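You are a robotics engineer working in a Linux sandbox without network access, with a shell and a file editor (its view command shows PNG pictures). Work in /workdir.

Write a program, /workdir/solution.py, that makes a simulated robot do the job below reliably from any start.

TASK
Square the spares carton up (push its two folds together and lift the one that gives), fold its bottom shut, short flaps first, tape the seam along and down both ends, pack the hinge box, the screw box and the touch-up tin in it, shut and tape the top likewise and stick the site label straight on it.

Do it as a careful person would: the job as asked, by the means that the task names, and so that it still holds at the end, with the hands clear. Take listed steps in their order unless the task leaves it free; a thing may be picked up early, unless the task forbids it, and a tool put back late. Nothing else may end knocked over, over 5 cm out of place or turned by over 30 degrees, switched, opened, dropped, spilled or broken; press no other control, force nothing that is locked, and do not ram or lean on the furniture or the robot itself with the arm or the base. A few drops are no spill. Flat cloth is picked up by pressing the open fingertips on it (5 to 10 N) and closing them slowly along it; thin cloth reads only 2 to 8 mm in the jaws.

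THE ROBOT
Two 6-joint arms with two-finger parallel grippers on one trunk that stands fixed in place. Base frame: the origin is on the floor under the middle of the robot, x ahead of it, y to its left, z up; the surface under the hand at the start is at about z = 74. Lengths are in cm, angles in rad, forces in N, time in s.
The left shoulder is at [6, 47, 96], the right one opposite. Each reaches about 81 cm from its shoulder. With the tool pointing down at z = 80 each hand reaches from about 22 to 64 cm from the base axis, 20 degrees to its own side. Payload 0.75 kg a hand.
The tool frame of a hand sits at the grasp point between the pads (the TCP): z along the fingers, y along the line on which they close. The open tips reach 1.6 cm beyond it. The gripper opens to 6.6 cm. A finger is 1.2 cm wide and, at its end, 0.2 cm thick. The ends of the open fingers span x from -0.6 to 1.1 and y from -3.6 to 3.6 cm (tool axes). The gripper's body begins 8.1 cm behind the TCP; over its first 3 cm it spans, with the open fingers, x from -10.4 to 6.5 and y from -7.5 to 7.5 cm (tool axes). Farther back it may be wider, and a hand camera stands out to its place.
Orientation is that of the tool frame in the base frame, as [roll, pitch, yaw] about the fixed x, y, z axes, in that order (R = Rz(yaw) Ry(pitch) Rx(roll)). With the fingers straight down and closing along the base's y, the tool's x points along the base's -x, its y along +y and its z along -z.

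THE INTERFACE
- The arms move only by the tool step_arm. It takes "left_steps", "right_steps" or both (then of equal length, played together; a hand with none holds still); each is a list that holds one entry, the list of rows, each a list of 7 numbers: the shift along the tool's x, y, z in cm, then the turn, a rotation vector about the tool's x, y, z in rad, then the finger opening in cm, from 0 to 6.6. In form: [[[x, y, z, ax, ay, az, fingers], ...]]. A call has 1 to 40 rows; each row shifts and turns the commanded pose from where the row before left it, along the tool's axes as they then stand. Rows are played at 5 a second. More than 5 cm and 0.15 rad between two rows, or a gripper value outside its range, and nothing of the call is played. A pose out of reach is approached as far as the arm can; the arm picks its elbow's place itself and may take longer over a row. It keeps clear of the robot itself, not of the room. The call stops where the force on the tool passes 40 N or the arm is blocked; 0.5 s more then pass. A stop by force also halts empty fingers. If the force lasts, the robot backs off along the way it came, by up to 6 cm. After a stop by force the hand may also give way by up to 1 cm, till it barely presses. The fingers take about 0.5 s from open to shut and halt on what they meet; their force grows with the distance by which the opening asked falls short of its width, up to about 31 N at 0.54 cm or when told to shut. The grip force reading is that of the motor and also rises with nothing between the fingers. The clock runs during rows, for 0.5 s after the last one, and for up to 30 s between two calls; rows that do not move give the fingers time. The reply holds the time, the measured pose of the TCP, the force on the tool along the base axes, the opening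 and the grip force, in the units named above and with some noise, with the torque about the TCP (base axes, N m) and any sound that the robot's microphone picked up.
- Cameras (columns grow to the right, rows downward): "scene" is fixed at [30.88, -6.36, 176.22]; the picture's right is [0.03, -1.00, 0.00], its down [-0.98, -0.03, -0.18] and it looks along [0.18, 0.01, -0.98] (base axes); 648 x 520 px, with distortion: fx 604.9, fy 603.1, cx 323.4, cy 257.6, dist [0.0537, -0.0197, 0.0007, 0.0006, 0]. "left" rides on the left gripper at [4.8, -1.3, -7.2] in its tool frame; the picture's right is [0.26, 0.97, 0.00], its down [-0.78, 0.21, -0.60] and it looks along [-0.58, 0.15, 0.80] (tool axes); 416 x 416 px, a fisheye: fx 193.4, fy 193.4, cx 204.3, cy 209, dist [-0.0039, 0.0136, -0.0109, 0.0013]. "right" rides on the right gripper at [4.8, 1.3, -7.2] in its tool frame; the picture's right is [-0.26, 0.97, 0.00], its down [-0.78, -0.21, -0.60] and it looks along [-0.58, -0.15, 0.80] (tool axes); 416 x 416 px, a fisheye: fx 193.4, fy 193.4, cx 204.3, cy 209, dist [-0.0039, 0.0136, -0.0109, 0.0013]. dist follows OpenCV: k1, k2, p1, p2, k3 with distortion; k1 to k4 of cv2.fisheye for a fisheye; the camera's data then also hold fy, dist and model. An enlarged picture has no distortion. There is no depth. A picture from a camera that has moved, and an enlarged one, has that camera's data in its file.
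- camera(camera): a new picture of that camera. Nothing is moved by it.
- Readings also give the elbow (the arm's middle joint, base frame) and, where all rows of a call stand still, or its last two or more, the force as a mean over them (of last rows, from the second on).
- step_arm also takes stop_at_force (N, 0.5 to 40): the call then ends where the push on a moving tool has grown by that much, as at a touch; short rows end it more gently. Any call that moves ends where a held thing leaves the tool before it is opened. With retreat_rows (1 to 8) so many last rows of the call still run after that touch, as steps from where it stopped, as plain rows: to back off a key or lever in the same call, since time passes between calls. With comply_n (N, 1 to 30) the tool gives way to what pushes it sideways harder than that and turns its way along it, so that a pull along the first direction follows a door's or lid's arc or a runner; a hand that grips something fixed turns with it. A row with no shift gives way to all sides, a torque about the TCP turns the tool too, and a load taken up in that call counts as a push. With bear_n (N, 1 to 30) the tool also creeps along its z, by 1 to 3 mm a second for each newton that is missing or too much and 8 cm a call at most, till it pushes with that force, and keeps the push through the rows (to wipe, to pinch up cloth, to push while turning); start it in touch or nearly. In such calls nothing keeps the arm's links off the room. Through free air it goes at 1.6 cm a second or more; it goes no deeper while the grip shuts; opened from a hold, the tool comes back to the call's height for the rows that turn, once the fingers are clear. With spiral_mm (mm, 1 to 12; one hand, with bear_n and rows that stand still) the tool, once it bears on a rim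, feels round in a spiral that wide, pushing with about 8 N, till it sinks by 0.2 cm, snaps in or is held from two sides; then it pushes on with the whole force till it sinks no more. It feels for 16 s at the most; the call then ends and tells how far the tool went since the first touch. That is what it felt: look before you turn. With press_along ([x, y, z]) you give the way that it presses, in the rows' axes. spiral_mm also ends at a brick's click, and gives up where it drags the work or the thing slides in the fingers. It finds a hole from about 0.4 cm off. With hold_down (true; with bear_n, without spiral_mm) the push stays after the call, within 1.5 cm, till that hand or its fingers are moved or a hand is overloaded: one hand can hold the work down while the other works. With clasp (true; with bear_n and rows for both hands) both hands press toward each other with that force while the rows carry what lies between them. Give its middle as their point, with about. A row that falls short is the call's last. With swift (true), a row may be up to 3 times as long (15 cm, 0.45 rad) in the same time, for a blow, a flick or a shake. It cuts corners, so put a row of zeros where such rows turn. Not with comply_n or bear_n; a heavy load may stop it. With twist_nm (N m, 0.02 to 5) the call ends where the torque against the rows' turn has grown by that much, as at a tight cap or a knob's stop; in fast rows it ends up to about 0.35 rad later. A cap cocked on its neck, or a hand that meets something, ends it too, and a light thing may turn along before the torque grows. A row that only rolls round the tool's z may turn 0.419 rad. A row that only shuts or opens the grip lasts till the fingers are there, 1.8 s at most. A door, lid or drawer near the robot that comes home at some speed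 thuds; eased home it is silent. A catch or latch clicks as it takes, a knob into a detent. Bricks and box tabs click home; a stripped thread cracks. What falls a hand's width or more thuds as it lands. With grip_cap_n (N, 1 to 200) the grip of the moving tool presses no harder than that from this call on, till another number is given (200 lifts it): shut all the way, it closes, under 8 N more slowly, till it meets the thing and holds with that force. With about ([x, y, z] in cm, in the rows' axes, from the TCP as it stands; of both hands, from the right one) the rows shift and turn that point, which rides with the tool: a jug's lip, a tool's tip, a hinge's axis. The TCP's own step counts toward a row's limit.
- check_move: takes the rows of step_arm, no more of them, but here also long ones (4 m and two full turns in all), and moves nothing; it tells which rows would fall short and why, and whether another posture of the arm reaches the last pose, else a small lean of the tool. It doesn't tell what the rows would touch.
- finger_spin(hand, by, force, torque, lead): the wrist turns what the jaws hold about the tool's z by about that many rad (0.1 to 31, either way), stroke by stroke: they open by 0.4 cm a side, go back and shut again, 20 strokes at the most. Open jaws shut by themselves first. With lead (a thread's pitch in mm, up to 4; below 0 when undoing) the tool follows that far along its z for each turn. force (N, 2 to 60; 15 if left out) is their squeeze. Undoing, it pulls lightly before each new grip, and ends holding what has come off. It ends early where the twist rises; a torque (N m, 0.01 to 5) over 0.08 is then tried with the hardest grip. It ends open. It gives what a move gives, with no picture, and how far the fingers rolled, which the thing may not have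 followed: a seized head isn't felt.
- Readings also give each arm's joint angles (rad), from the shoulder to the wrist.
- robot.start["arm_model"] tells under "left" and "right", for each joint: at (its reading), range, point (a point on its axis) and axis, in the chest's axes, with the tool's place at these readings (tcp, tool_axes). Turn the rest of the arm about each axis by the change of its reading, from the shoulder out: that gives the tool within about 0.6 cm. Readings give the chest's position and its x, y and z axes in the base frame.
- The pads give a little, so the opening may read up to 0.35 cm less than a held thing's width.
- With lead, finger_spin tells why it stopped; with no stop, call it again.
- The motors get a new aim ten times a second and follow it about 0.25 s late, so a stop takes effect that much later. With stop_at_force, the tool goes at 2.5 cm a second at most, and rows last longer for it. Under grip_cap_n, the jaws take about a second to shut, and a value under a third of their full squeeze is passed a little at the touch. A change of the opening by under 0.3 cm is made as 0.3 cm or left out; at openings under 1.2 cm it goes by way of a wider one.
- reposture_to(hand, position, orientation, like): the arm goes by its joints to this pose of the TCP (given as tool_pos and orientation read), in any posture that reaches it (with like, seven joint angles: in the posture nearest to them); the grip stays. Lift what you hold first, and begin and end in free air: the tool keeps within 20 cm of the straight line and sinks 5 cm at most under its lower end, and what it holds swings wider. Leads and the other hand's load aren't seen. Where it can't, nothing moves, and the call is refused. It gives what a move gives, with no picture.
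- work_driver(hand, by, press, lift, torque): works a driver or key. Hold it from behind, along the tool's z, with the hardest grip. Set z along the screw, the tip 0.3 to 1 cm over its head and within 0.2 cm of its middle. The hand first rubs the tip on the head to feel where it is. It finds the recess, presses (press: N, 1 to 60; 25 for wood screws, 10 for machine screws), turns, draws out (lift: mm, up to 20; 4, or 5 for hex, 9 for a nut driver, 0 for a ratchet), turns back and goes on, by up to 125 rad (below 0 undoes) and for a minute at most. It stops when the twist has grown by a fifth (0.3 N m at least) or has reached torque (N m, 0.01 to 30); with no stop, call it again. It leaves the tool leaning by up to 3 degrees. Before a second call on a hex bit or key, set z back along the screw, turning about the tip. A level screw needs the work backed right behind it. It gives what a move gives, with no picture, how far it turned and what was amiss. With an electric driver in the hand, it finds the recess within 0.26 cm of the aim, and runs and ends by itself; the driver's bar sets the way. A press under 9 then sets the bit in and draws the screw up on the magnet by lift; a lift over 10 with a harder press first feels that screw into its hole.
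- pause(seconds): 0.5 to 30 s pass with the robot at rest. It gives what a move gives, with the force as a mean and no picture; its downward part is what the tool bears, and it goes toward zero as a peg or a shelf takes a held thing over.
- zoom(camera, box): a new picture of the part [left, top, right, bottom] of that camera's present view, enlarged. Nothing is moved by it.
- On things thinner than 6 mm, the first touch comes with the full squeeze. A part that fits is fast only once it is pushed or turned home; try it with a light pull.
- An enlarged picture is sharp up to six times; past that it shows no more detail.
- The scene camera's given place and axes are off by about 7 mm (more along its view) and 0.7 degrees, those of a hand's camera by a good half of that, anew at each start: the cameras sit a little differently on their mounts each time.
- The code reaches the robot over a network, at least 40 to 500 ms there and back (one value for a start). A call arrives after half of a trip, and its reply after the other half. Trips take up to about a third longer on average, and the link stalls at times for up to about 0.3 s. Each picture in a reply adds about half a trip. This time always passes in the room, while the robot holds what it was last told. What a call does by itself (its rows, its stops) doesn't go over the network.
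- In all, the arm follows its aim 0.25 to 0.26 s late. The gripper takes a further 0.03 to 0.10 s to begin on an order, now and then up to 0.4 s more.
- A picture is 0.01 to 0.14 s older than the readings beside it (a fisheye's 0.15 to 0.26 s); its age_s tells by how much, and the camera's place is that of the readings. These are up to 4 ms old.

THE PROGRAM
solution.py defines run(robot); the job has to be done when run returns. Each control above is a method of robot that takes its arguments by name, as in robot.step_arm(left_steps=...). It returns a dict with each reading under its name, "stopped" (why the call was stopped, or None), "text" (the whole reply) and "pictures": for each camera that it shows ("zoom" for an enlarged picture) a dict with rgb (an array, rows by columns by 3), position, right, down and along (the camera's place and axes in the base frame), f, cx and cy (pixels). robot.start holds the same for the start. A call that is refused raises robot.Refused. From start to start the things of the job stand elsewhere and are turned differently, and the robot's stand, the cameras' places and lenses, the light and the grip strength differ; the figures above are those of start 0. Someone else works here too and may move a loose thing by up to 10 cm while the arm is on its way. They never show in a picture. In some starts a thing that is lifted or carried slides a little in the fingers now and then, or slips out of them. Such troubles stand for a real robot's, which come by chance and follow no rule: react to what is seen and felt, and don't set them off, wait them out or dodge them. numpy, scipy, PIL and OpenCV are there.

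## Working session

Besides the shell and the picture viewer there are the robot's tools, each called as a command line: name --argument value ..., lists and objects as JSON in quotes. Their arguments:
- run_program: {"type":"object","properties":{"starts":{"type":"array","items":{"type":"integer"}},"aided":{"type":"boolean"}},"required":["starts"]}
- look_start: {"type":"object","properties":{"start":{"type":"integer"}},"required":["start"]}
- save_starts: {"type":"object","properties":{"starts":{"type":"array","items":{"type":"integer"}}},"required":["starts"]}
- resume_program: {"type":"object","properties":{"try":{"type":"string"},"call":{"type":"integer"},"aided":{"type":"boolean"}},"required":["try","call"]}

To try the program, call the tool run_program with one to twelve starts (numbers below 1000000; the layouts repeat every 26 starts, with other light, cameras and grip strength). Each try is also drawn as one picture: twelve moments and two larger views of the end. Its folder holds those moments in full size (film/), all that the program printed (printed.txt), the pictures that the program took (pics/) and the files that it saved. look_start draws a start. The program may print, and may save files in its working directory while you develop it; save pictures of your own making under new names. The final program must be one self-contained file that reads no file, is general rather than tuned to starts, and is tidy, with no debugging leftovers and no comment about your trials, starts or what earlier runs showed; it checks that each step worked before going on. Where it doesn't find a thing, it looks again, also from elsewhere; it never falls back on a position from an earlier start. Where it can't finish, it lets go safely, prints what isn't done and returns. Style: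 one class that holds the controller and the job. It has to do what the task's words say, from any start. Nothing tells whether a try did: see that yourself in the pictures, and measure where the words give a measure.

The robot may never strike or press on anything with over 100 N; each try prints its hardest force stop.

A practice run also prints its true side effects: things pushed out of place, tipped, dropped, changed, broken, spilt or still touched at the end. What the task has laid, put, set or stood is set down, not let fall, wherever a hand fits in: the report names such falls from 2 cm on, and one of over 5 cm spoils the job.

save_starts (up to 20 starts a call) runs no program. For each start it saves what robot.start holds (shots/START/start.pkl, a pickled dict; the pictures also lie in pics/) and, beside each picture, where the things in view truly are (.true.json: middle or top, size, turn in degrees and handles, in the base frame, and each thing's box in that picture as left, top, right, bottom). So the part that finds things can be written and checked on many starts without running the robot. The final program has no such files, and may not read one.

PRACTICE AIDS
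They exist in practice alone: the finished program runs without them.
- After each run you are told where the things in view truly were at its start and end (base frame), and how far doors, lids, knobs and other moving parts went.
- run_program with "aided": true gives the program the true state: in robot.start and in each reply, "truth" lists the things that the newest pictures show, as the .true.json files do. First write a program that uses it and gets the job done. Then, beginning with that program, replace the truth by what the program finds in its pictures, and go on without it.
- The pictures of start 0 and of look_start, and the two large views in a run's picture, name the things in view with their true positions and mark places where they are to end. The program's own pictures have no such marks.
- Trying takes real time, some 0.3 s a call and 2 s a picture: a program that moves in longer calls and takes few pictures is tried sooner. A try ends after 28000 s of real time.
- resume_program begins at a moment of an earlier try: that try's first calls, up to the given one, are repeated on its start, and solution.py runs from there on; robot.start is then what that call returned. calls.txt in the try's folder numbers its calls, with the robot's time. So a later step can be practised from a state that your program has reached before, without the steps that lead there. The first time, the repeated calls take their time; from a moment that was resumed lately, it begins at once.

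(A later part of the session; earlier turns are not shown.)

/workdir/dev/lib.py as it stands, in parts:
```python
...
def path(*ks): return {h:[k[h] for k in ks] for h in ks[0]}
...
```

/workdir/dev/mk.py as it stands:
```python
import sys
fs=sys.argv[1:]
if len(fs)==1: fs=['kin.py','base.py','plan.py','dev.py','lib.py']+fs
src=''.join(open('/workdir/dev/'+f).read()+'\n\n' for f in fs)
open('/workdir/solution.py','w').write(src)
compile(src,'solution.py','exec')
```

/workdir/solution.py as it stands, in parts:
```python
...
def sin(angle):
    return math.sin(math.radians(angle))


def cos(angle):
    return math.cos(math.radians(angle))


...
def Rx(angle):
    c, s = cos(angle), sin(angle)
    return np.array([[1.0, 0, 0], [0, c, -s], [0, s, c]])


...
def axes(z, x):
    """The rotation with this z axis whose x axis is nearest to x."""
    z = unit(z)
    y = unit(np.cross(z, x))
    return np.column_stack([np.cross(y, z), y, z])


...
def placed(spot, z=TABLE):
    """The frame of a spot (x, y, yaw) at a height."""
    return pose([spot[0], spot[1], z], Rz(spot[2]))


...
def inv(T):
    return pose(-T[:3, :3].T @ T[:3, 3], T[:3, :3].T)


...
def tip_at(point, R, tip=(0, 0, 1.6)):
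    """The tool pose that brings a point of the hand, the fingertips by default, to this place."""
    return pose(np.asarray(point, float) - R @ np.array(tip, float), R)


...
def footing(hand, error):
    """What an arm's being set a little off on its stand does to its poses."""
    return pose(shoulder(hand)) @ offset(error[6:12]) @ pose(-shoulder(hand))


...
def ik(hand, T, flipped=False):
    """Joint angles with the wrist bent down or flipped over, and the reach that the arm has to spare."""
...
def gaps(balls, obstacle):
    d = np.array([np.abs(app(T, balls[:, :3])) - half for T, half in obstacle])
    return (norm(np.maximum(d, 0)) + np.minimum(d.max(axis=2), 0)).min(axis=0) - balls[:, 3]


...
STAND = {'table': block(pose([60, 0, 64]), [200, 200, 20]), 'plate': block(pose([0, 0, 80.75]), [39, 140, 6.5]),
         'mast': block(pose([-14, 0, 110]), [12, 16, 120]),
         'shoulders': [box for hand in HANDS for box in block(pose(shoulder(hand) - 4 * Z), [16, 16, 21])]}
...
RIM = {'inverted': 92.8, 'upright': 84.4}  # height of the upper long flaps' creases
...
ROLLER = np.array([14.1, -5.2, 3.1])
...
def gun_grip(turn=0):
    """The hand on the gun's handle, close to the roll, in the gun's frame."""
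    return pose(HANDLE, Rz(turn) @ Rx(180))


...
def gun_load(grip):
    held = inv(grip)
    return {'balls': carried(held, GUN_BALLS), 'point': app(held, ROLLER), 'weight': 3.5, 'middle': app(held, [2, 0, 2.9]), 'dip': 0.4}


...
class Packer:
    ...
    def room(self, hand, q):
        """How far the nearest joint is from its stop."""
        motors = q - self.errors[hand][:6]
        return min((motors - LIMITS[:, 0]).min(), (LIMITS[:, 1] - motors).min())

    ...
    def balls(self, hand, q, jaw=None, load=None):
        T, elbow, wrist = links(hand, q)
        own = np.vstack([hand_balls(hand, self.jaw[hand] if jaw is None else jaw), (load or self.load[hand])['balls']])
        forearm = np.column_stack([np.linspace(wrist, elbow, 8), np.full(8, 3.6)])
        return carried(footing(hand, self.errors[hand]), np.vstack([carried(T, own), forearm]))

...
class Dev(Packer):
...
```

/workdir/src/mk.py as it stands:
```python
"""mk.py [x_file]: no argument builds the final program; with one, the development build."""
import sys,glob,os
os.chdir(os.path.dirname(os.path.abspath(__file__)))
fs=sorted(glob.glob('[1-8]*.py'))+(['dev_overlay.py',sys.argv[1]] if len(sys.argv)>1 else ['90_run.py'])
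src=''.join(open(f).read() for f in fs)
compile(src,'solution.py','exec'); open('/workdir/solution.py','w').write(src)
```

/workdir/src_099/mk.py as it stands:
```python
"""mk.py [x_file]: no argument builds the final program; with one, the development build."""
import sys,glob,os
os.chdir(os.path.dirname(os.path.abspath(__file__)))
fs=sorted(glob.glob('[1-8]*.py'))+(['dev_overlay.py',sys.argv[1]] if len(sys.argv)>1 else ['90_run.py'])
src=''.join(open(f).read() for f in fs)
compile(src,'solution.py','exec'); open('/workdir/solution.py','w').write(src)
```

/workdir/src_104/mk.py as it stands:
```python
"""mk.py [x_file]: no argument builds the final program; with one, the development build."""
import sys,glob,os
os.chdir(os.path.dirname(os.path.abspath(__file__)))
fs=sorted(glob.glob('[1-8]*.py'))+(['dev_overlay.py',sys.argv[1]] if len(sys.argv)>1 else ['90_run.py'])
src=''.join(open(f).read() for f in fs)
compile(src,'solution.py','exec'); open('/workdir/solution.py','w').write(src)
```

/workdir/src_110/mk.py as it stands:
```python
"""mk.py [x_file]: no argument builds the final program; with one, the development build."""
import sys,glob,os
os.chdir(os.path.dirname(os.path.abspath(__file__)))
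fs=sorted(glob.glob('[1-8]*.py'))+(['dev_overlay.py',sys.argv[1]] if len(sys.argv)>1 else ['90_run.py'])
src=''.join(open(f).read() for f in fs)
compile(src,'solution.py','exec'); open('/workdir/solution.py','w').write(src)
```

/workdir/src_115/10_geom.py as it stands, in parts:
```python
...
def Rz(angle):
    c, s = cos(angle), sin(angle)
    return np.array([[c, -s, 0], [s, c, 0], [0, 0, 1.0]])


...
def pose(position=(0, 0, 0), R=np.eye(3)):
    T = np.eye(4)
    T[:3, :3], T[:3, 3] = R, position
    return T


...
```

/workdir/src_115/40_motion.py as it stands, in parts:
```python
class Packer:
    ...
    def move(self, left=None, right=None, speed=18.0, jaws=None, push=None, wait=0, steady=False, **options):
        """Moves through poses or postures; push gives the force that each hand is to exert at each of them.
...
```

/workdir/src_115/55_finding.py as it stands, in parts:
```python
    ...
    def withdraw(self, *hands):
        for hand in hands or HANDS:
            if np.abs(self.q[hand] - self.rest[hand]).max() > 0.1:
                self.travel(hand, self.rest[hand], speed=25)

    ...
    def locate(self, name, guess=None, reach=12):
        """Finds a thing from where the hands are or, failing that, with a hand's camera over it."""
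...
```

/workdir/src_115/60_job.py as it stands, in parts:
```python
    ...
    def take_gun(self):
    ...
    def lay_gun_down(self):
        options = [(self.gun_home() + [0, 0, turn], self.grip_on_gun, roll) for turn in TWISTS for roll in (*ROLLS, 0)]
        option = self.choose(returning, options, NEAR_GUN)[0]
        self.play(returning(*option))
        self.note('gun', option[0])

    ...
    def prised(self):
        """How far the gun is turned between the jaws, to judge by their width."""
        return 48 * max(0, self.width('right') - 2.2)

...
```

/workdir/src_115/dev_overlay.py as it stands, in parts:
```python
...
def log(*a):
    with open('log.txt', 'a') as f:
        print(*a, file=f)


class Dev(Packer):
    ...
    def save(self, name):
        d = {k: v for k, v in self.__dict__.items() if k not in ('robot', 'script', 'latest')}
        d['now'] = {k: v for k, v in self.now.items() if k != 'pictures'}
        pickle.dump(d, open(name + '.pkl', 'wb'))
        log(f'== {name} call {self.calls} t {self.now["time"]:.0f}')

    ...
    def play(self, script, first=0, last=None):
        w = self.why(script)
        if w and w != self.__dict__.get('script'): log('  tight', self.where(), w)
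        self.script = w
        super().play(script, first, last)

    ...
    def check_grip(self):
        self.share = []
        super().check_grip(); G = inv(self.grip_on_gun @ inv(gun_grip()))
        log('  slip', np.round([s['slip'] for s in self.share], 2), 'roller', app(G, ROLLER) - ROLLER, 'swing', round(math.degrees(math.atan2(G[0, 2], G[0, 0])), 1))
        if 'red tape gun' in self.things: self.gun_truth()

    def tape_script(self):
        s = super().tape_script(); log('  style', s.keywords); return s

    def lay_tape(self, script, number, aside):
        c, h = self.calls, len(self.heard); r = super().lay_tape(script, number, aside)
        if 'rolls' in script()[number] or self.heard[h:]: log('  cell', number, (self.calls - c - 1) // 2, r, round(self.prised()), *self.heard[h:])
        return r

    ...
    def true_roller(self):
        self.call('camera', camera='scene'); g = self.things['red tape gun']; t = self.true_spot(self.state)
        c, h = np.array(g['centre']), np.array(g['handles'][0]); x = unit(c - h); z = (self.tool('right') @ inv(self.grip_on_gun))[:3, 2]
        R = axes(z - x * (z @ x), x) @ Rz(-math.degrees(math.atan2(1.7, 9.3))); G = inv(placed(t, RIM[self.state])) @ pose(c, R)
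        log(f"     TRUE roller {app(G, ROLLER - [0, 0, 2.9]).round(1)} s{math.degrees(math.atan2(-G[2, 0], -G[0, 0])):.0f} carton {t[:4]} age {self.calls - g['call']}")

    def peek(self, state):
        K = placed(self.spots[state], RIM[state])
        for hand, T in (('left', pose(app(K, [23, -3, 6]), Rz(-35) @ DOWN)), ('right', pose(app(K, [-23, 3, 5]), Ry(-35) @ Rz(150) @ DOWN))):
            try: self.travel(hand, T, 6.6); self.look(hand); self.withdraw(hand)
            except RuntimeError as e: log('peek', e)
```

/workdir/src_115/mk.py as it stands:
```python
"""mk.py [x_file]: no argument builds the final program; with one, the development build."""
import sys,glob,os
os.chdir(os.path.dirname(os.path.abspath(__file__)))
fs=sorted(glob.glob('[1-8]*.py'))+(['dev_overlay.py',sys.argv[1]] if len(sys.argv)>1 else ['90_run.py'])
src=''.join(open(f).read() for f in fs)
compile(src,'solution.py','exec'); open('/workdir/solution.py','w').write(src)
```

```bash
cd /workdir; cat src/40_motion.py
```

```text
class Packer:
    """Drives the two soft arms in true space, looks at the work and does the job."""

    def __init__(self, robot):
        self.robot, self.now = robot, robot.start
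        self.errors = {'left': np.zeros(18), 'right': np.zeros(18), 'scene': np.zeros(6), 'known': np.zeros(6)}
        self.q = {h: self.joints(h) for h in HANDS}
        self.sent = {h: pose(self.reading(h)[:3, 3], DOWN) for h in HANDS}
        self.jaw = {h: 6.6 for h in HANDS}
        self.trail = {h: np.zeros(6) for h in HANDS}
        self.push = {h: np.zeros(3) for h in HANDS}
        self.load = {h: NO_LOAD for h in HANDS}
        self.obstacles, self.planned = dict(STAND), {}
        self.grey, self.spots, self.stations = {}, {}, {}
        self.edges, self.zone, self.grip_on_gun, self.grip_on_label = None, np.zeros((0, 4)), None, None
        self.state, self.possible, self.in_hand, self.latest, self.heard = 'flat', (), None, [], []
        self.rest, self.random = dict.fromkeys(HANDS, REST), np.random.default_rng(0)

    # ------------------------------------------------------------ readings

    def call(self, name, **arguments):
        try:
            reply = getattr(self.robot, name)(**arguments)
        except self.robot.Refused as refusal:
            raise RuntimeError(f'{name} was refused: {refusal}')
        if 'left_tool_pos' in reply:
            self.now = reply
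        self.heard += re.findall(r'\w+', ' '.join(re.findall('heard: (.*)', reply['text'])))
        return reply

    def reading(self, hand):
        return pose(self.now[hand + '_tool_pos'], Rotation.from_euler('xyz', self.now[hand + '_orientation']).as_matrix())

    def motors(self, hand):
        rough = np.delete(self.now[hand + '_joint angles'], 2)
        return ik_near(hand, self.reading(hand), rough)[0] if abs(rough[4]) > 0.1 and rough[2] > 0.3 else rough

    def joints(self, hand):
        return self.motors(hand) + self.errors[hand][:6]

    def place(self, hand, q):
        return footing(hand, self.errors[hand]) @ fk(hand, q)

    def tool(self, hand):
        return self.place(hand, self.joints(hand))

    def aim(self, hand):
        return self.place(hand, self.q[hand])

    def width(self, hand):
        return self.now[hand + '_gripper_width']

    # ------------------------------------------------------------ moving

    def room(self, hand, q):
        """How far the nearest joint is from its stop."""
        motors = q - self.errors[hand][:6]
        return min((motors - LIMITS[:, 0]).min(), (LIMITS[:, 1] - motors).min())

    def posture(self, hand, T, flipped=False, near=None):
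        T = inv(footing(hand, self.errors[hand])) @ T
        q, spare = ik(hand, T, flipped) if near is None else ik_near(hand, T, near)
        if spare < 0.3 or self.room(hand, q) < 0.03:
            raise RuntimeError(f'the {hand} hand cannot reach {T[:3, 3].round()}')
        return q

    def rows(self, keys, pushes, speed):
        """For each hand, rows of joint angles and push that run through its key poses (straight) or key postures."""
        paths = {h: [np.r_[self.q[h], self.push[h]]] for h in keys}
        for i in range(max(map(len, keys.values()))):
            count, excess = 1, 2
            while excess > 1.001:
                parts, excess = {}, 0
                for h in keys:
                    goal, q, push = keys[h][min(i, len(keys[h]) - 1)], paths[h][-1][:6], paths[h][-1][6:]
                    qs = [q]
                    for t in np.arange(1, count + 1) / count:
                        qs.append(q + (goal - q) * t if goal.ndim == 1 else self.posture(h, blend(self.place(h, q), goal, t), near=qs[-1]))
                    final = fk(h, qs[-1])[:3, :3].T @ pushes[h][min(i, len(pushes[h]) - 1)] if h in pushes else push
                    parts[h] = np.hstack([qs, np.linspace(push, final, count + 1)])[1:]
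                    excess = max(excess, norm(final - push) / count / 2.5)
                    for a, b in zip(qs, qs[1:]):
                        step, turn = apart(fk(h, a), fk(h, b))
                        excess = max(excess, step / min(speed / 5, 3.8), turn / min(speed / 60, 0.115), np.abs(b - a).max() / 0.2)
                if count > 300:
                    raise RuntimeError('a path runs through a singular posture')
                count = max(count + 1, math.ceil(count * excess))
            for h in keys:
                paths[h] += list(parts[h])
        return paths

    def order(self, hand, row, change):
        """The pose to ask for so that the soft arm comes to rest at the row's joint angles with the row's push."""
        q, load = row[:6], self.load[hand]
        self.trail[hand] = np.clip(self.trail[hand] + change[:6] / 0.003, -1, 1)
        down = TRAIL_DOWN + np.eye(6)[1] * 0.028 * max(0.0, math.sin(q[1] + CRANK + 0.1))
        friction = self.trail[hand] * np.where(self.trail[hand] > 0, TRAIL_UP, down)
        bend = give(hand, q, row[6:], load['point']) + give(hand, q, load['weight'] * fk(hand, q)[2, :3], load['middle'])
        return fk(hand, q - self.errors[hand][:6] + bend + friction)

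    def move(self, left=None, right=None, speed=18.0, jaws=None, push=None, wait=0, steady=False, **options):
        """Moves through poses or postures; push gives the force that each hand is to exert at each of them.

        A steady move does not help the joints over their friction where they turn back, as that makes the hand hop.
        """
        keys = {h: [k] if isinstance(k, np.ndarray) else list(k) for h, k in zip(HANDS, (left, right)) if k is not None}
        pushes = {h: np.atleast_2d(force) for h, force in (push or {}).items()}
        for h in [*(jaws or {}), *pushes]:
            keys.setdefault(h, [self.q[h]])
        paths = {h: path + path[-1:] * wait for h, path in self.rows(keys, pushes, speed).items()}
        self.jaw.update(jaws or {})
        total = min(map(len, paths.values())) - 1
        for first in range(0, total, 40):
            last = min(total, first + 40)
            orders, steps = {h: [self.sent[h]] for h in paths}, {h + '_steps': [[]] for h in paths}
            for (h, path), i in itertools.product(paths.items(), range(first, last)):
                A, B = orders[h][-1], self.order(h, path[i + 1], (path[i + 1] - path[i]) * (not steady))
                step, turn = apart(A, B)
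                orders[h].append(blend(A, B, 1 / max(1, step / 4.95, turn / 0.149)))
                D = inv(A) @ orders[h][-1]
                steps[h + '_steps'][0].append(np.r_[D[:3, 3], rotvec(D[:3, :3]), self.jaw[h]].tolist())
            reply = self.call('step_arm', **steps, **options)
            if reply['stopped'] or 'out of reach' in reply['text']:
                self.catch_up(reply['text'], orders)
                raise RuntimeError('a move ended early: ' + (reply['stopped'] or 'out of reach'))
            for h, path in paths.items():
                self.sent[h], self.q[h], self.push[h] = orders[h][-1], path[last][:6], path[last][6:]

    def catch_up(self, text, orders):
        """Finds out where the commands stand after a call that ended early."""
        for h in HANDS:
            here = self.reading(h)
            if 'now the measured one' in text:
                self.sent[h] = here
            elif h in orders:
                way = [blend(A, B, t) for A, B in zip(orders[h], orders[h][1:]) for t in np.linspace(0, 1, 11)]
                self.sent[h] = min(way, key=lambda T: np.dot(apart(T, here), (1, 3)))
            else:
                continue
            self.q[h], self.push[h] = self.joints(h), np.zeros(3)

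    def relax(self, *hands):
        self.move(push={h: np.zeros(3) for h in hands})

    def settle(self, *hands):
        """In free air: takes what the hands are off their aim out of the moves that follow."""
        for h in hands:
            self.sent[h] = self.reading(h) @ inv(fk(h, self.q[h] - self.errors[h][:6])) @ self.sent[h]

    def reposture(self, hand, q):
        """Goes by the joints, as a wrist has to in order to flip over."""
        motors = q - self.errors[hand][:6]
        T = fk(hand, motors)
        reply = self.call('reposture_to', hand=hand, position=T[:3, 3].tolist(), like=np.insert(motors, 2, 0).tolist(),
                          orientation=Rotation.from_matrix(T[:3, :3]).as_euler('xyz').tolist())
        if reply['stopped']:
            self.catch_up(reply['text'], {hand: [self.reading(hand)] * 2})
            raise RuntimeError('a move ended early: ' + reply['stopped'])
        self.sent[hand], self.q[hand] = T, q

    # ------------------------------------------------------------ finding a free way

    def balls(self, hand, q, jaw=None, load=None):
        T, elbow, wrist = links(hand, q)
        own = np.vstack([hand_balls(hand, self.jaw[hand] if jaw is None else jaw), (load or self.load[hand])['balls']])
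        forearm = np.column_stack([np.linspace(wrist, elbow, 8), np.full(8, 3.6)])
        return carried(footing(hand, self.errors[hand]), np.vstack([carried(T, own), forearm]))

    def route(self, hand, goal, jaw, margin=2.5):
        """Postures up to the goal that keep clear of everything known, less so only near a tight start or end."""
        start, other = self.q[hand], self.balls(OTHER[hand], self.q[OTHER[hand]])
        low, high = LIMITS.T + self.errors[hand][:6] + [[0.1], [-0.1]]
        (low if goal[4] > 0 else high)[4] = math.copysign(0.25, goal[4])

        def body(q):
            return self.balls(hand, q, jaw)

        def distances(balls):
            return np.array([gap_between(balls, other)] + [gap(balls, o) for o in self.obstacles.values()])

        def dip(q):
            return abs(fk(hand, q)[2, 2])

        load, ends = self.load[hand], [(body(q), distances(body(q)) - 0.25) for q in (start, goal)]
        steepest, weakest = max(load['dip'], dip(start) + 0.04, dip(goal) + 0.04), min(0, strength(hand, start, load['weight']))

        def free(q):
            balls = body(q)
            need = np.min([slack + 0.2 * norm((balls - end)[:, :3]).max() for end, slack in ends], axis=0)
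            return np.all(distances(balls) >= np.minimum(need, margin)) and strength(hand, q, load['weight']) > weakest and dip(q) <= steepest

        def clear(a, b):
            count = math.ceil((norm((body(a) - body(b))[:, :3]).max() + 5 * np.abs(a - b).max()) / 1.5) + 1
            return all(free(a + (b - a) * i / count) for i in sorted(range(1, count + 1), key=lambda i: i * 0.618 % 1))

        def tree(q):
            T = fk(hand, q)
            ways = [[q]]
            for step in (-4 * T[:3, 2], -8 * T[:3, 2], 6 * Z, 12 * Z, 22 * Z, 8 * Z - 5 * T[:3, 2],
                         8 * unit(shoulder(hand) - T[:3, 3]) - 8 * T[:3, 2]):
                out, spare = ik_near(hand, shifted(T, step), q)
                if spare > 1 and np.all(out > low) and np.all(out < high) and clear(q, out):
                    ways.append([q, out])
            return ways

        def shortcut(way):
            if len(way) == 1:
                return []
            i = next(i for i in range(len(way) - 1, 0, -1) if i == 1 or clear(way[0], way[i]))
            return [way[i]] + shortcut(way[i:])

        if clear(start, goal):
            return [goal]
        trees, random = (tree(start), tree(goal)), self.random
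        for a, b in sorted(itertools.product(*trees), key=lambda pair: np.abs(pair[0][-1] - pair[1][-1]) @ SWEEP):
            if clear(a[-1], b[-1]):
                return shortcut(a + b[::-1])
        for i in range(1500):
            aim = np.clip(start + random.random() * (goal - start) + random.normal(0, 0.25 + i / 1500, 6), low, high)
            way = min(trees[i % 2], key=lambda w: np.abs(w[-1] - aim) @ SWEEP)
            new = way[-1] + (aim - way[-1]) * min(1, 25 / (np.abs(way[-1] - aim) @ SWEEP))
            if clear(way[-1], new):
                trees[i % 2].append(way + [new])
                for rest in sorted(trees[1 - i % 2], key=lambda w: np.abs(w[-1] - new) @ SWEEP)[:2]:
                    if clear(new, rest[-1]):
                        return shortcut((way + [new] + rest[::-1])[::-1 if i % 2 else 1])
        raise RuntimeError(f'no free way for the {hand} hand')

    def travel(self, hand, goal, jaw=None, **options):
        """Goes through free air to a pose or posture, round all that is known."""
        goal = goal if goal.ndim == 1 else self.posture(hand, goal)
        jaw = self.jaw[hand] if jaw is None else jaw
        if goal[4] * self.q[hand][4] < 0:
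            roll, bend = (goal + self.q[hand])[[3, 5]] / 2, 0.3 * np.sign(goal[4])
            self.travel(hand, np.array([0.35, -0.6, 2.1, roll[0], -bend, roll[1]]), jaw)
            self.reposture(hand, np.array([0.35, -0.6, 2.1, roll[0], bend, roll[1]]))
        self.move(**{hand: self.route(hand, goal, max(jaw, self.jaw[hand]))}, jaws={hand: jaw}, wait=1, **options)
        self.settle(hand)
```

```bash
cd /workdir/src; sed -n 1,241p 10_geom.py | grep -n "" | sed -n '95,241p'
```

```text
95:
96:
97:def app(T, points):
98:    return np.asarray(points, float) @ T[:3, :3].T + T[:3, 3]
99:
100:
101:def shifted(T, step):
102:    return pose(T[:3, 3] + step, T[:3, :3])
103:
104:
105:def back(T, distance):
106:    return shifted(T, -distance * T[:3, 2])
107:
108:
109:def blend(A, B, t):
110:    R = A[:3, :3] @ rotation(rotvec(A[:3, :3].T @ B[:3, :3]) * t)
111:    return pose(A[:3, 3] + t * (B[:3, 3] - A[:3, 3]), R)
112:
113:
114:def apart(A, B):
115:    """Distance and turn (rad) between two poses."""
116:    turn = math.acos(min(1, max(-1, ((A[:3, :3] * B[:3, :3]).sum() - 1) / 2)))
117:    return float(norm(B[:3, 3] - A[:3, 3])), turn
118:
119:
120:def tip_at(point, R, tip=(0, 0, 1.6)):
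121:    """The tool pose that brings a point of the hand, the fingertips by default, to this place."""
122:    return pose(np.asarray(point, float) - R @ np.array(tip, float), R)
123:
124:
125:DOWN = axes(-Z, -X)
126:
127:# ---------------------------------------------------------------- the arms
128:
129:HANDS = ('left', 'right')
130:SIDE = {'left': 1, 'right': -1}
131:OTHER = {'left': 'right', 'right': 'left'}
132:UPPER_ARM, FOREARM, HAND, CRANK = 30.59, 30.0, 20.0, 0.1974
133:LIMITS = np.array([[-3.05, 3.05], [-1.815, 1.2217], [0.035, 3.106], [-3.054, 3.054], [-1.8326, 2.199], [-3.054, 3.054]])
134:STIFFNESS = np.array([72.0, 320.0, 260.0, 75.0, 100.0, 12.0])  # N m per rad
135:TRAIL_UP = np.array([3, 8, 7, 5, 5, 6]) / 1000  # how far friction holds each joint back
136:TRAIL_DOWN = np.array([3, 6, 10, 5, 5, 6]) / 1000
137:SWEEP = np.array([50, 45, 35, 15, 20, 8.0])  # how far each joint moves the hand, per rad
138:
139:
140:def shoulder(hand):
141:    return np.array([6.0, 47.0 * SIDE[hand], 96.0])
142:
143:
144:def footing(hand, error):
145:    """What an arm's being set a little off on its stand does to its poses."""
146:    return pose(shoulder(hand)) @ offset(error[6:12]) @ pose(-shoulder(hand))
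147:
148:
149:def links(hand, q):
150:    """Tool pose, elbow and wrist at these joint angles."""
151:    a = np.degrees(q)
152:    R = Rz(-SIDE[hand] * a[0])
153:    elbow = shoulder(hand) + R @ Ry(a[1] + math.degrees(CRANK))[:, 2] * UPPER_ARM
154:    R = R @ Ry(a[1] + a[2])
155:    wrist = elbow + R[:, 2] * FOREARM
156:    R = R @ Rz(-SIDE[hand] * a[3]) @ Ry(a[4]) @ Rz(-SIDE[hand] * a[5])
157:    return pose(wrist + R[:, 2] * HAND, R), elbow, wrist
158:
159:
160:def fk(hand, q):
161:    return links(hand, q)[0]
162:
163:
164:def ik(hand, T, flipped=False):
165:    """Joint angles with the wrist bent down or flipped over, and the reach that the arm has to spare."""
166:    m, s = -SIDE[hand], -1 if flipped else 1
167:    w = T[:3, 3] - T[:3, 2] * HAND - shoulder(hand)
168:    spare = UPPER_ARM + FOREARM - math.sqrt(w @ w)
169:    d = min(max(UPPER_ARM + FOREARM - spare, 1), UPPER_ARM + FOREARM - 1e-6)
170:    head, lean = math.atan2(w[1], w[0]), math.atan2(math.hypot(w[0], w[1]), w[2])
171:    upper = lean - math.acos((UPPER_ARM ** 2 + d * d - FOREARM ** 2) / (2 * UPPER_ARM * d)) - CRANK
172:    fore = lean + math.acos((FOREARM ** 2 + d * d - UPPER_ARM ** 2) / (2 * FOREARM * d))
173:    W = (Rz(math.degrees(head)) @ Ry(math.degrees(fore))).T @ T[:3, :3]
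174:    return np.array([m * head, upper, fore - upper, m * math.atan2(s * W[1, 2], s * W[0, 2]),
175:                     s * math.acos(max(-1, min(1, W[2, 2]))), m * math.atan2(s * W[2, 1], -s * W[2, 0])]), spare
176:
177:
178:def ik_near(hand, T, near):
179:    q, spare = ik(hand, T, near[4] < 0)
180:    return near + wrap(q - near, 2 * math.pi), spare
181:
182:
183:def give(hand, q, force, point):
184:    """How far the joints yield when this point of the hand exerts this force (both in tool axes)."""
185:    if not force.any():
186:        return np.zeros(6)
187:    T = fk(hand, q)
188:    lever = np.array([app(fk(hand, q + d), point) - app(T, point) for d in np.eye(6) * 1e-4]) * 100
189:    return lever @ (T[:3, :3] @ force) / STIFFNESS
190:
191:
192:def strength(hand, q, weight):
193:    """How much farther out the shoulder could still lift the arm with this weight."""
194:    T, _, wrist = links(hand, q)
195:    return 67.5 - 2.7 * weight - (0.63, 0.37) @ norm((np.array([wrist, T[:3, 3]]) - shoulder(hand))[:, :2])
196:
197:
198:def finger_balls(jaw):
199:    """The fingers as balls (x, y, z, radius) in the tool frame."""
200:    finger = np.array([(0.2, 0.1, 1.1, 0.6), (0.1, 0.3, 0.2, 0.85), (-0.2, 0.5, -1.0, 1.25), (-0.6, 0.8, -2.7, 1.7), (-1.1, 1.8, -5.6, 2.7)])
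201:    finger[:, 1] += jaw / 2
202:    return np.vstack([finger, finger * [1, -1, 1, 1]])
203:
204:
205:def hand_balls(hand, jaw):
206:    eye = -1.3 * SIDE[hand]
207:    rail = [(0, y, -9.5, 1.7) for y in (-5.8, -3, 0, 3, 5.8)]
208:    body = [(-7.4, 0, -11.9, 3.7), (-4, 0, -12.5, 2.2), (4.8, eye, -8.2, 1.8), (3.2, eye, -10.5, 2.0), (0, 0, -13, 3.7), (0, 0, -17, 3.7)]
209:    return np.vstack([finger_balls(jaw), rail, body])
210:
211:
212:def carried(T, balls):
213:    return np.column_stack([app(T, balls[:, :3]), balls[:, 3]])
214:
215:
216:def block(T, size):
217:    """An obstacle, which is a list of boxes: one of this size about the frame T."""
218:    return [(inv(T), np.asarray(size, float) / 2)]
219:
220:
221:def gaps(balls, obstacle):
222:    d = np.array([np.abs(app(T, balls[:, :3])) - half for T, half in obstacle])
223:    return (norm(np.maximum(d, 0)) + np.minimum(d.max(axis=2), 0)).min(axis=0) - balls[:, 3]
224:
225:
226:def gap(balls, obstacle):
227:    return float(gaps(balls, obstacle).min())
228:
229:
230:def gap_between(a, b):
231:    return float((norm(a[:, None, :3] - b[None, :, :3]) - a[:, None, 3] - b[None, :, 3]).min())
232:
233:
234:STAND = {'table': block(pose([60, 0, 64]), [200, 200, 20]), 'plate': block(pose([0, 0, 80.75]), [39, 140, 6.5]),
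235:         'mast': block(pose([-14, 0, 110]), [12, 16, 120]),
236:         'shoulders': [box for hand in HANDS for box in block(pose(shoulder(hand) - 4 * Z), [16, 16, 21])]}
237:HAND_BALLS = len(hand_balls('left', 0))
238:FIXED = ('plate', 'label', 'leaflet', 'gun')  # what the work has to keep clear of
239:NO_LOAD = {'balls': np.zeros((0, 4)), 'point': np.array([0, 0, 1.6]), 'weight': 0.0, 'middle': np.zeros(3), 'dip': 1.1}
240:REST = np.array([0.2, -0.45, 1.85, 0.0, 1.55, 0.0])
241:
```

```bash
cd /workdir; cat > /tmp/ne.py <<'E'
import sys,pickle; sys.path.insert(0,'/workdir')
from solution import *
import solution as S
class R: start={}
for s in sys.argv[1:]:
    b=Dev(R,f'/workdir/runs/115_start{s}/13t.pkl')
    rim=placed(b.spots['upright'],RIM['upright']); print(s,b.spots['upright'][:3].round(1))
    grip=gun_grip(); load=gun_load(grip)
    for tilt in (0,16,24,32,40):
        out=[]
        for slope in (9,12,15,18,21,24,27):
            Rm=Rx(tilt)@axes(Y,-X*cos(slope)-Z*sin(slope)); T=rim@tip_at([13.6,0,-4.2],Rm,ROLLER)@grip
            q,sp=ik('right',inv(footing('right',b.errors['right']))@T,True)
            B=b.balls('right',q,2.2,load); g=gaps(B,STAND['plate'])
            out.append(f'{slope}: z{T[2,3]:.1f} g{g.min():.1f}#{g.argmin()} j{25*b.room("right",q):.0f}')
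        print(tilt,*out,sep=' | ')
    print(q.round(2))
E
python3 /tmp/ne.py 151 146 144 148
```

```text
151 [ 41.5 -11.7 146.7]
0 | 9: z86.4 g-4.8#14 j12 | 12: z87.2 g-4.1#14 j13 | 15: z88.1 g-3.2#14 j14 | 18: z88.9 g-2.3#14 j14 | 21: z89.7 g-1.4#14 j15 | 24: z90.5 g-0.5#14 j16 | 27: z91.2 g0.4#14 j16
16 | 9: z85.9 g-2.7#14 j15 | 12: z86.7 g-1.8#14 j16 | 15: z87.5 g-0.9#14 j16 | 18: z88.3 g-0.0#14 j17 | 21: z89.1 g0.8#14 j17 | 24: z89.9 g1.7#14 j18 | 27: z90.6 g2.5#14 j18
24 | 9: z85.5 g-1.6#14 j16 | 12: z86.3 g-0.7#14 j16 | 15: z87.1 g0.1#14 j17 | 18: z87.8 g1.0#14 j17 | 21: z88.6 g1.8#14 j18 | 24: z89.3 g2.6#14 j18 | 27: z90.0 g3.3#21 j19
32 | 9: z85.0 g-1.2#0 j16 | 12: z85.7 g-0.5#0 j17 | 15: z86.5 g0.2#0 j17 | 18: z87.2 g1.0#0 j17 | 21: z87.8 g1.8#1 j18 | 24: z88.5 g2.6#1 j18 | 27: z89.1 g3.4#2 j18
40 | 9: z84.4 g-1.7#1 j9 | 12: z85.1 g-1.0#1 j9 | 15: z85.7 g-0.3#1 j8 | 18: z86.4 g0.4#1 j8 | 21: z87.0 g1.2#1 j7 | 24: z87.6 g2.0#2 j7 | 27: z88.1 g2.8#2 j6
[ 1.38  0.54  1.66  1.9  -0.32 -2.76]
146 [ 41.9 -11.4 147.7]
0 | 9: z86.4 g-4.8#14 j12 | 12: z87.2 g-4.1#14 j13 | 15: z88.1 g-3.2#14 j14 | 18: z88.9 g-2.3#14 j14 | 21: z89.7 g-1.4#14 j15 | 24: z90.5 g-0.5#14 j16 | 27: z91.2 g0.4#14 j16
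16 | 9: z85.9 g-2.7#14 j15 | 12: z86.7 g-1.8#14 j16 | 15: z87.5 g-0.9#14 j16 | 18: z88.3 g-0.0#14 j17 | 21: z89.1 g0.8#14 j17 | 24: z89.9 g1.7#14 j18 | 27: z90.6 g2.5#14 j18
24 | 9: z85.5 g-1.6#14 j16 | 12: z86.3 g-0.7#14 j16 | 15: z87.1 g0.1#14 j17 | 18: z87.8 g1.0#14 j17 | 21: z88.6 g1.8#14 j18 | 24: z89.3 g2.6#14 j18 | 27: z90.0 g3.4#21 j18
32 | 9: z85.0 g-1.2#0 j16 | 12: z85.7 g-0.5#0 j17 | 15: z86.5 g0.2#0 j17 | 18: z87.2 g1.0#0 j17 | 21: z87.8 g1.8#1 j17 | 24: z88.5 g2.6#1 j18 | 27: z89.1 g3.4#2 j18
40 | 9: z84.4 g-1.7#1 j8 | 12: z85.1 g-1.0#1 j8 | 15: z85.7 g-0.3#0 j7 | 18: z86.4 g0.4#1 j7 | 21: z87.0 g1.2#1 j6 | 24: z87.6 g2.0#2 j6 | 27: z88.1 g2.8#2 j5
[ 1.39  0.55  1.65  1.92 -0.31 -2.79]
144 [ 41.6 -11.6 146. ]
0 | 9: z86.4 g-4.8#14 j12 | 12: z87.2 g-4.1#14 j13 | 15: z88.1 g-3.2#14 j14 | 18: z88.9 g-2.3#14 j14 | 21: z89.7 g-1.4#14 j15 | 24: z90.5 g-0.5#14 j16 | 27: z91.2 g0.4#14 j16
16 | 9: z85.9 g-2.7#14 j15 | 12: z86.7 g-1.8#14 j16 | 15: z87.5 g-0.9#14 j16 | 18: z88.3 g-0.0#14 j17 | 21: z89.1 g0.8#14 j17 | 24: z89.9 g1.7#14 j18 | 27: z90.6 g2.5#14 j18
24 | 9: z85.5 g-1.6#14 j16 | 12: z86.3 g-0.7#14 j16 | 15: z87.1 g0.1#14 j17 | 18: z87.8 g1.0#14 j17 | 21: z88.6 g1.8#14 j18 | 24: z89.3 g2.6#14 j18 | 27: z90.0 g3.4#14 j18
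32 | 9: z85.0 g-1.2#0 j16 | 12: z85.7 g-0.5#0 j16 | 15: z86.5 g0.3#0 j17 | 18: z87.2 g1.1#1 j17 | 21: z87.8 g1.9#1 j17 | 24: z88.5 g2.6#2 j18 | 27: z89.1 g3.4#2 j18
40 | 9: z84.4 g-1.7#1 j9 | 12: z85.1 g-1.0#1 j9 | 15: z85.7 g-0.3#1 j8 | 18: z86.4 g0.5#1 j8 | 21: z87.0 g1.3#2 j8 | 24: z87.6 g2.1#2 j7 | 27: z88.1 g2.9#2 j7
[ 1.38  0.55  1.64  1.94 -0.33 -2.78]
148 [ 41.7 -11.7 146.2]
0 | 9: z86.4 g-4.8#14 j12 | 12: z87.2 g-4.1#14 j13 | 15: z88.1 g-3.2#14 j13 | 18: z88.9 g-2.3#14 j14 | 21: z89.7 g-1.4#14 j15 | 24: z90.5 g-0.5#14 j16 | 27: z91.2 g0.4#14 j16
16 | 9: z85.9 g-2.7#14 j15 | 12: z86.7 g-1.8#14 j16 | 15: z87.5 g-0.9#14 j16 | 18: z88.3 g-0.0#14 j17 | 21: z89.1 g0.8#14 j17 | 24: z89.9 g1.7#14 j18 | 27: z90.6 g2.5#14 j18
24 | 9: z85.5 g-1.6#14 j16 | 12: z86.3 g-0.7#14 j16 | 15: z87.1 g0.1#14 j17 | 18: z87.8 g1.0#14 j17 | 21: z88.6 g1.8#14 j18 | 24: z89.3 g2.6#14 j18 | 27: z90.0 g3.4#14 j18
32 | 9: z85.0 g-1.2#0 j16 | 12: z85.7 g-0.5#0 j16 | 15: z86.5 g0.3#0 j17 | 18: z87.2 g1.1#1 j17 | 21: z87.8 g1.9#1 j17 | 24: z88.5 g2.7#2 j18 | 27: z89.1 g3.5#2 j18
40 | 9: z84.4 g-1.7#1 j10 | 12: z85.1 g-1.0#1 j9 | 15: z85.7 g-0.3#1 j9 | 18: z86.4 g0.5#1 j8 | 21: z87.0 g1.3#2 j8 | 24: z87.6 g2.1#2 j7 | 27: z88.1 g2.9#2 j7
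[ 1.38  0.55  1.64  1.94 -0.33 -2.79]
```

```bash
cd /workdir/src; cat > x_near.py <<'E'

REPLAN, PEEK, FIRST, LAST = False, False, 13, 14
RUN, MODE = '115_start151/13t', 'dab'


def run(robot):
    b = Dev(robot, f'/workdir/runs/{RUN}.pkl'); b.number = 13
    state = b.state
    if RUN.endswith('t'):
        b.move(push={'left': -26 * Z}); b.take_gun(); b.play(b.tape_script()(), 0, 1)
        script, aside, b.heard = b.tape_script(), 0, []
        for number in range(1, 22):
            t = b.lay_tape(script, number, aside); aside = aside if t is None else t
        b.keep = (script.keywords, aside); b.save('ne')
    kw, aside = b.keep
    script = functools.partial(taping, state, b.spots[state], b.grip_on_gun, **kw)
    rim = placed(b.spots[state], RIM[state])

    def roller(along, depth, slope, tilt, comp=1):
        return rim @ tip_at([along, aside, -depth], Rx(tilt) @ axes(Y, -X * cos(slope) - Z * sin(slope)), ROLLER) @ b.grip_on_gun @ pose(R=Rz(-comp * b.prised()))

    def go(m, force=0, speed=5, true=False):
        b.heard = []
        b.move(right=roller(*m), push={'right': -force * rim[:3, 0]}, speed=speed)
        log('EXP', m, force, speed, 'prised', round(b.prised()), *b.heard)
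        if true: b.true_roller()
        return 'rip' in b.heard
    try:
        if MODE == 'dab':
            for number in range(22, 26):
                b.lay_tape(script, number, aside); b.true_roller()
            for off, speed in ((1, 5), (2, 18), (4, 18)):
                go((13.6 + off, 4.3, 27, 16)); go((13.6, 4.5, 27, 16), 7, speed, True)
            go((14.6, 4.3, 21, 24)); go((13.6, 4.5, 21, 24), 7, 5, True)
        b.play(script(aside=aside), 26); b.check_grip(); b.lay_gun_down(); b.withdraw(); b.locate(state); b.peek(state)
    except RuntimeError as e:
        log('EXP fail', e)
E
python3 mk.py x_near.py; grep "== 13t" ../runs/115_start{151,146,144,152,148}/log.txt; grep "== 6t" ../runs/115_start144/log.txt
```

```text
../runs/115_start151/log.txt:== 13t call 431 t 933
../runs/115_start146/log.txt:== 13t call 454 t 1004
../runs/115_start144/log.txt:== 13t call 459 t 960
../runs/115_start152/log.txt:== 13t call 455 t 932
../runs/115_start148/log.txt:== 13t call 429 t 933
== 6t call 198 t 410
```

resume_program --try "115_start151" --call 431 --aided true

```text
start 151: the program ran to its end; ended at 1171 s after 113 calls; force stops 0; side effects: none; picture: runs/116_start151/film.png
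truly, at the start (base frame, cm): hinge box middle [43.1, 3.4, 75.8], turned 21.0 degrees; spares carton inside top [40.5, -16.5, 82.8], turned -90.0 degrees; screw box middle [30.5, -0.3, 75.9], turned -119.0 degrees; touch-up tin middle [29.7, 16.7, 76.0], turned 47.0 degrees; site label middle [55.5, 8.0, 81.5], turned -90.0 degrees; spares carton back bottom flap middle [35.6, -33.5, 75.2], turned to 0.0 degrees (shut 90.0, open 0.0); spares carton back wall middle [45.0, -33.5, 75.2], turned to 178.0 degrees (shut 90.0, open 0.0); spares carton front bottom flap middle [35.6, -16.5, 74.2], turned to 0.0 degrees (shut 90.0, open 0.0); spares carton back top flap middle [54.4, -33.5, 75.2], turned to 0.0 degrees (shut 90.0, open 0.0); spares carton left bottom flap middle [36.0, -13.0, 74.9], turned to 0.0 degrees (shut 90.0, open 0.0); spares carton left wall middle [45.0, -13.0, 74.9], turned to 2.0 degrees (shut 90.0, open 0.0); spares carton front top flap middle [54.4, -16.5, 74.2], turned to 0.0 degrees (shut 90.0, open 0.0); spares carton left top flap middle [54.0, -13.0, 74.9], turned to 0.0 degrees (shut 90.0, open 0.0); label feeder middle [58.1, 8.0, 77.7], turned -90.0 degrees; red tape gun middle [45.9, -58.3, 76.9], turned 5.0 degrees; carton leaflet middle [79.9, -25.0, 87.3], turned -90.0 degrees
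truly, at the end (base frame, cm): spares carton middle [36.9, -19.2, 79.2], turned 147.0 degrees; site label middle [55.5, 8.0, 81.5], turned -90.0 degrees; spares carton front top flap middle [39.2, -15.6, 84.3], turned to 90.2 degrees (shut 90.0, open 0.0); spares carton left top flap middle [47.9, -16.3, 83.9], turned to 90.0 degrees (shut 90.0, open 0.0); red tape gun middle [47.1, -58.4, 76.9], turned 6.0 degrees; spares carton right top flap middle [34.9, -7.4, 83.9], turned to 90.0 degrees (shut 90.0, open 0.0); spares carton left wall middle [51.6, -18.5, 79.2], turned to 87.9 degrees (shut 90.0, open 0.0); spares carton back top flap middle [43.5, -8.0, 84.3], turned to 90.3 degrees (shut 90.0, open 0.0)
truly, parts that move: spares carton back bottom flap turns from 90 (shut) to 0 (open) degrees: 0 at the start, -1.5 to 90.3 on the way, 90 at the end; spares carton back wall turns from 90 (shut) to 0 (open) degrees: 178 at the start, 45 to 178 on the way, 92.1 at the end; spares carton front bottom flap turns from 90 (shut) to 0 (open) degrees: 0 at the start, -1.6 to 90.3 on the way, 90 at the end; spares carton back top flap turns from 90 (shut) to 0 (open) degrees: 0 at the start, -3.1 to 90.3 on the way, 90.3 at the end; spares carton left bottom flap turns from 90 (shut) to 0 (open) degrees: 0 at the start, -20 to 138.4 on the way, 89.7 at the end; spares carton left wall turns from 90 (shut) to 0 (open) degrees: 2 at the start, 2 to 135 on the way, 87.9 at the end; spares carton front top flap turns from 90 (shut) to 0 (open) degrees: 0 at the start, -2.8 to 90.3 on the way, 90.2 at the end; spares carton left top flap turns from 90 (shut) to 0 (open) degrees: 0 at the start, 0 to 129.8 on the way, 90 at the end
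```

```bash
cd /workdir; grep "cell" runs/116_start151/log.txt | tr '\n' ';'; echo; awk '/== ne/,/snap/' runs/116_start151/log.txt | grep -v NOTE| sed -e 's/  */ /g' -e 's/\[ /[/g' | cut -c1-170
```

```text
  cell 2 0 0 0 rip;  cell 3 2 1.1 9 rip;  cell 4 0 1.1 9 rip;  cell 6 0 1.1 0 rip;  cell 7 0 1.1 0 rip;  cell 8 0 1.1 0 rip;  cell 9 4 1.1 0 rip;  cell 10 4 1.1 0 rip;  cell 15 3 0.0 0 rip;  cell 16 4 0.0 0 rip rip;  cell 17 0 0.0 0 rip;  cell 18 0 0.0 0 rip;  cell 19 0 0.0 0 rip;  cell 20 0 0.0 0 rip;  cell 21 0 0.0 0 rip;  cell 23 0 0.0 7 rip;  cell 24 0 0.0 8 rip;  cell 25 0 0.0 8;
== ne call 501 t 1084
[502] lay_tape:2021 L p[42.1 -4.1 86.3] e[-0.2 0. 0.1] F[-1. 1. 24.] w0.0 R p[16.9 5.6 91.7] e[0.1 -0.3 -0.2] F[-0. -5. -0.] w2.2 roller [14.3 0.3 -1.2] aim [14.6 0. -1.1
 TRUE roller [14.5 0.7 -1.4] s18 carton [41.6 -12. 147. 87.9] age 0
[504] lay_tape:2021 R p[18.5 5. 91.9] e[0.7 -0.4 0. ] F[-4. 8. -9.] w2.34 roller [12.7 0.1 -1. ] aim [13.6 0. -1.3] s17
 cell 23 0 0.0 7 rip
 TRUE roller [14. 0.8 -2.9] s24 carton [41.6 -12. 147. 87.9] age 0
[506] lay_tape:2021 R p[20. 5.3 91.5] e[1. -0.6 0. ] F[-4. 2. -9.] w2.36 roller [12.3 0.2 -2.3] aim [13.6 0. -2.6] s21
 cell 24 0 0.0 8 rip
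 TRUE roller [14.2 1.5 -4.4] s30 carton [41.6 -12. 147. 87.9] age 0
[508] lay_tape:2021 R p[21.5 5.8 90.8] e[1.2 -0.6 -0.1] F[-3. 2. -9.] w2.36 roller [12.1 0.2 -3.7] aim [13.6 -0. -4. ] s25
 cell 25 0 0.0 8
 TRUE roller [14. 1.5 -5.4] s32 carton [41.6 -12. 147. 87.9] age 0
[510] go:2463 R p[19.4 6.9 90.2] e[-0.1 -0.2 -0.4] F[-0. -6. -2.] w2.36 roller [13.2 -0.3 -2.6] aim [13.2 -0.5 -2.4] s18
EXP (14.6, 4.3, 27, 16) 0 5 prised 8
```

```bash
cd /workdir; awk '/\[510\]/,/slip/' runs/116_start151/log.txt | sed -e 's/  */ /g' -e 's/\[ /[/g' -e 's/carton.*//' | cut -c1-170; python3 pk.py 116
```

```text
[510] go:2463 R p[19.4 6.9 90.2] e[-0.1 -0.2 -0.4] F[-0. -6. -2.] w2.36 roller [13.2 -0.3 -2.6] aim [13.2 -0.5 -2.4] s18
EXP (14.6, 4.3, 27, 16) 0 5 prised 8
 NOTE 511 heard: snap, rip
[511] go:2463 R p[20.9 6.2 89.9] e[0.6 -0.3 -0.5] F[-4. 10. -7.] w2.48 roller [11.5 -0.4 -2.9] aim [12.2 -0.5 -2.6] s18
EXP (13.6, 4.5, 27, 16) 7 5 prised 13 snap rip
 TRUE roller [14.1 1.1 -5.8] s30 
[513] go:2463 R p[18.5 7.5 90.3] e[-0.2 -0.2 -0.3] F[-0. -5. -2.] w2.48 roller [13.4 -0.7 -1. ] aim [13.4 -1. -0.8] s12
EXP (15.6, 4.3, 27, 16) 0 5 prised 13
 NOTE 514 heard: snap, rip
[514] go:2463 R p[20.3 6.5 90.6] e[-0.1 -0.1 0.3] F[-5. 10. -8.] w2.52 roller [11.5 -0.9 -0.9] aim [11.4 -1. -1. ] s13
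EXP (13.6, 4.5, 27, 16) 7 18 prised 15 snap rip
 TRUE roller [14. 0.9 -4.3] s27 
[516] go:2463 R p[17. 8.4 90.3] e[0. -0.3 -0.3] F[-0. -6. -0.] w2.52 roller [14.9 -0.8 -0.4] aim [15.2 -1.1 -0.3] s11
EXP (17.6, 4.3, 27, 16) 0 5 prised 15
 NOTE 517 heard: rip
[517] go:2463 R p[20.2 6.4 90.6] e[-0.1 -0.1 0.2] F[-5. 9. -8.] w2.56 roller [11.3 -1. -0.5] aim [11.2 -1.1 -0.5] s12
EXP (13.6, 4.5, 27, 16) 7 18 prised 17 rip
 TRUE roller [13.9 0.7 -4.2] s26 
[519] go:2463 R p[18.9 8. 88.3] e[-0.1 -0.3 -0.3] F[-1. -6. -3.] w2.52 roller [12.3 -1.7 0.2] aim [12.5 -2. 0.2] s3
EXP (14.6, 4.3, 21, 24) 0 5 prised 15
[520] go:2463 R p[19.7 7.7 88.5] e[-0.2 -0.1 0.1] F[-6. 11. -6.] w2.54 roller [11.8 -1.5 -0.6] aim [11.6 -1.8 -0.5] s6
EXP (13.6, 4.5, 21, 24) 7 5 prised 16
 TRUE roller [14. -0.2 -4.4] s20 
[522] R p[26.8 -1.2 97.5] e[0.7 -0.3 -0.1] F[2. 7. -9.] w2.41 roller [12.2 0. -3.8] aim [13.6 0. -4. ] s60
 NOTE 523 heard: snap
[523] R p[21.4 2.2 110. ] e[-0.3 0.2 -0.5] F[0. 2. -10.] w2.39 roller [19.1 0.2 8.6] aim [19. -0. 9.] s61
[524] L p[42.1 -4.2 86.4] e[-0.2 -0. 0.2] F[-1. 1. 1.] w0.0
[525] L p[42.6 -0.6 90.4] e[-0.2 0.2 0.5] F[7. -6. -2.] w0.0
 slip [0.16 0.13 0.32 0.32 0.26 0.24] roller [-0.52 0. -5.75] swing 16.8
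```

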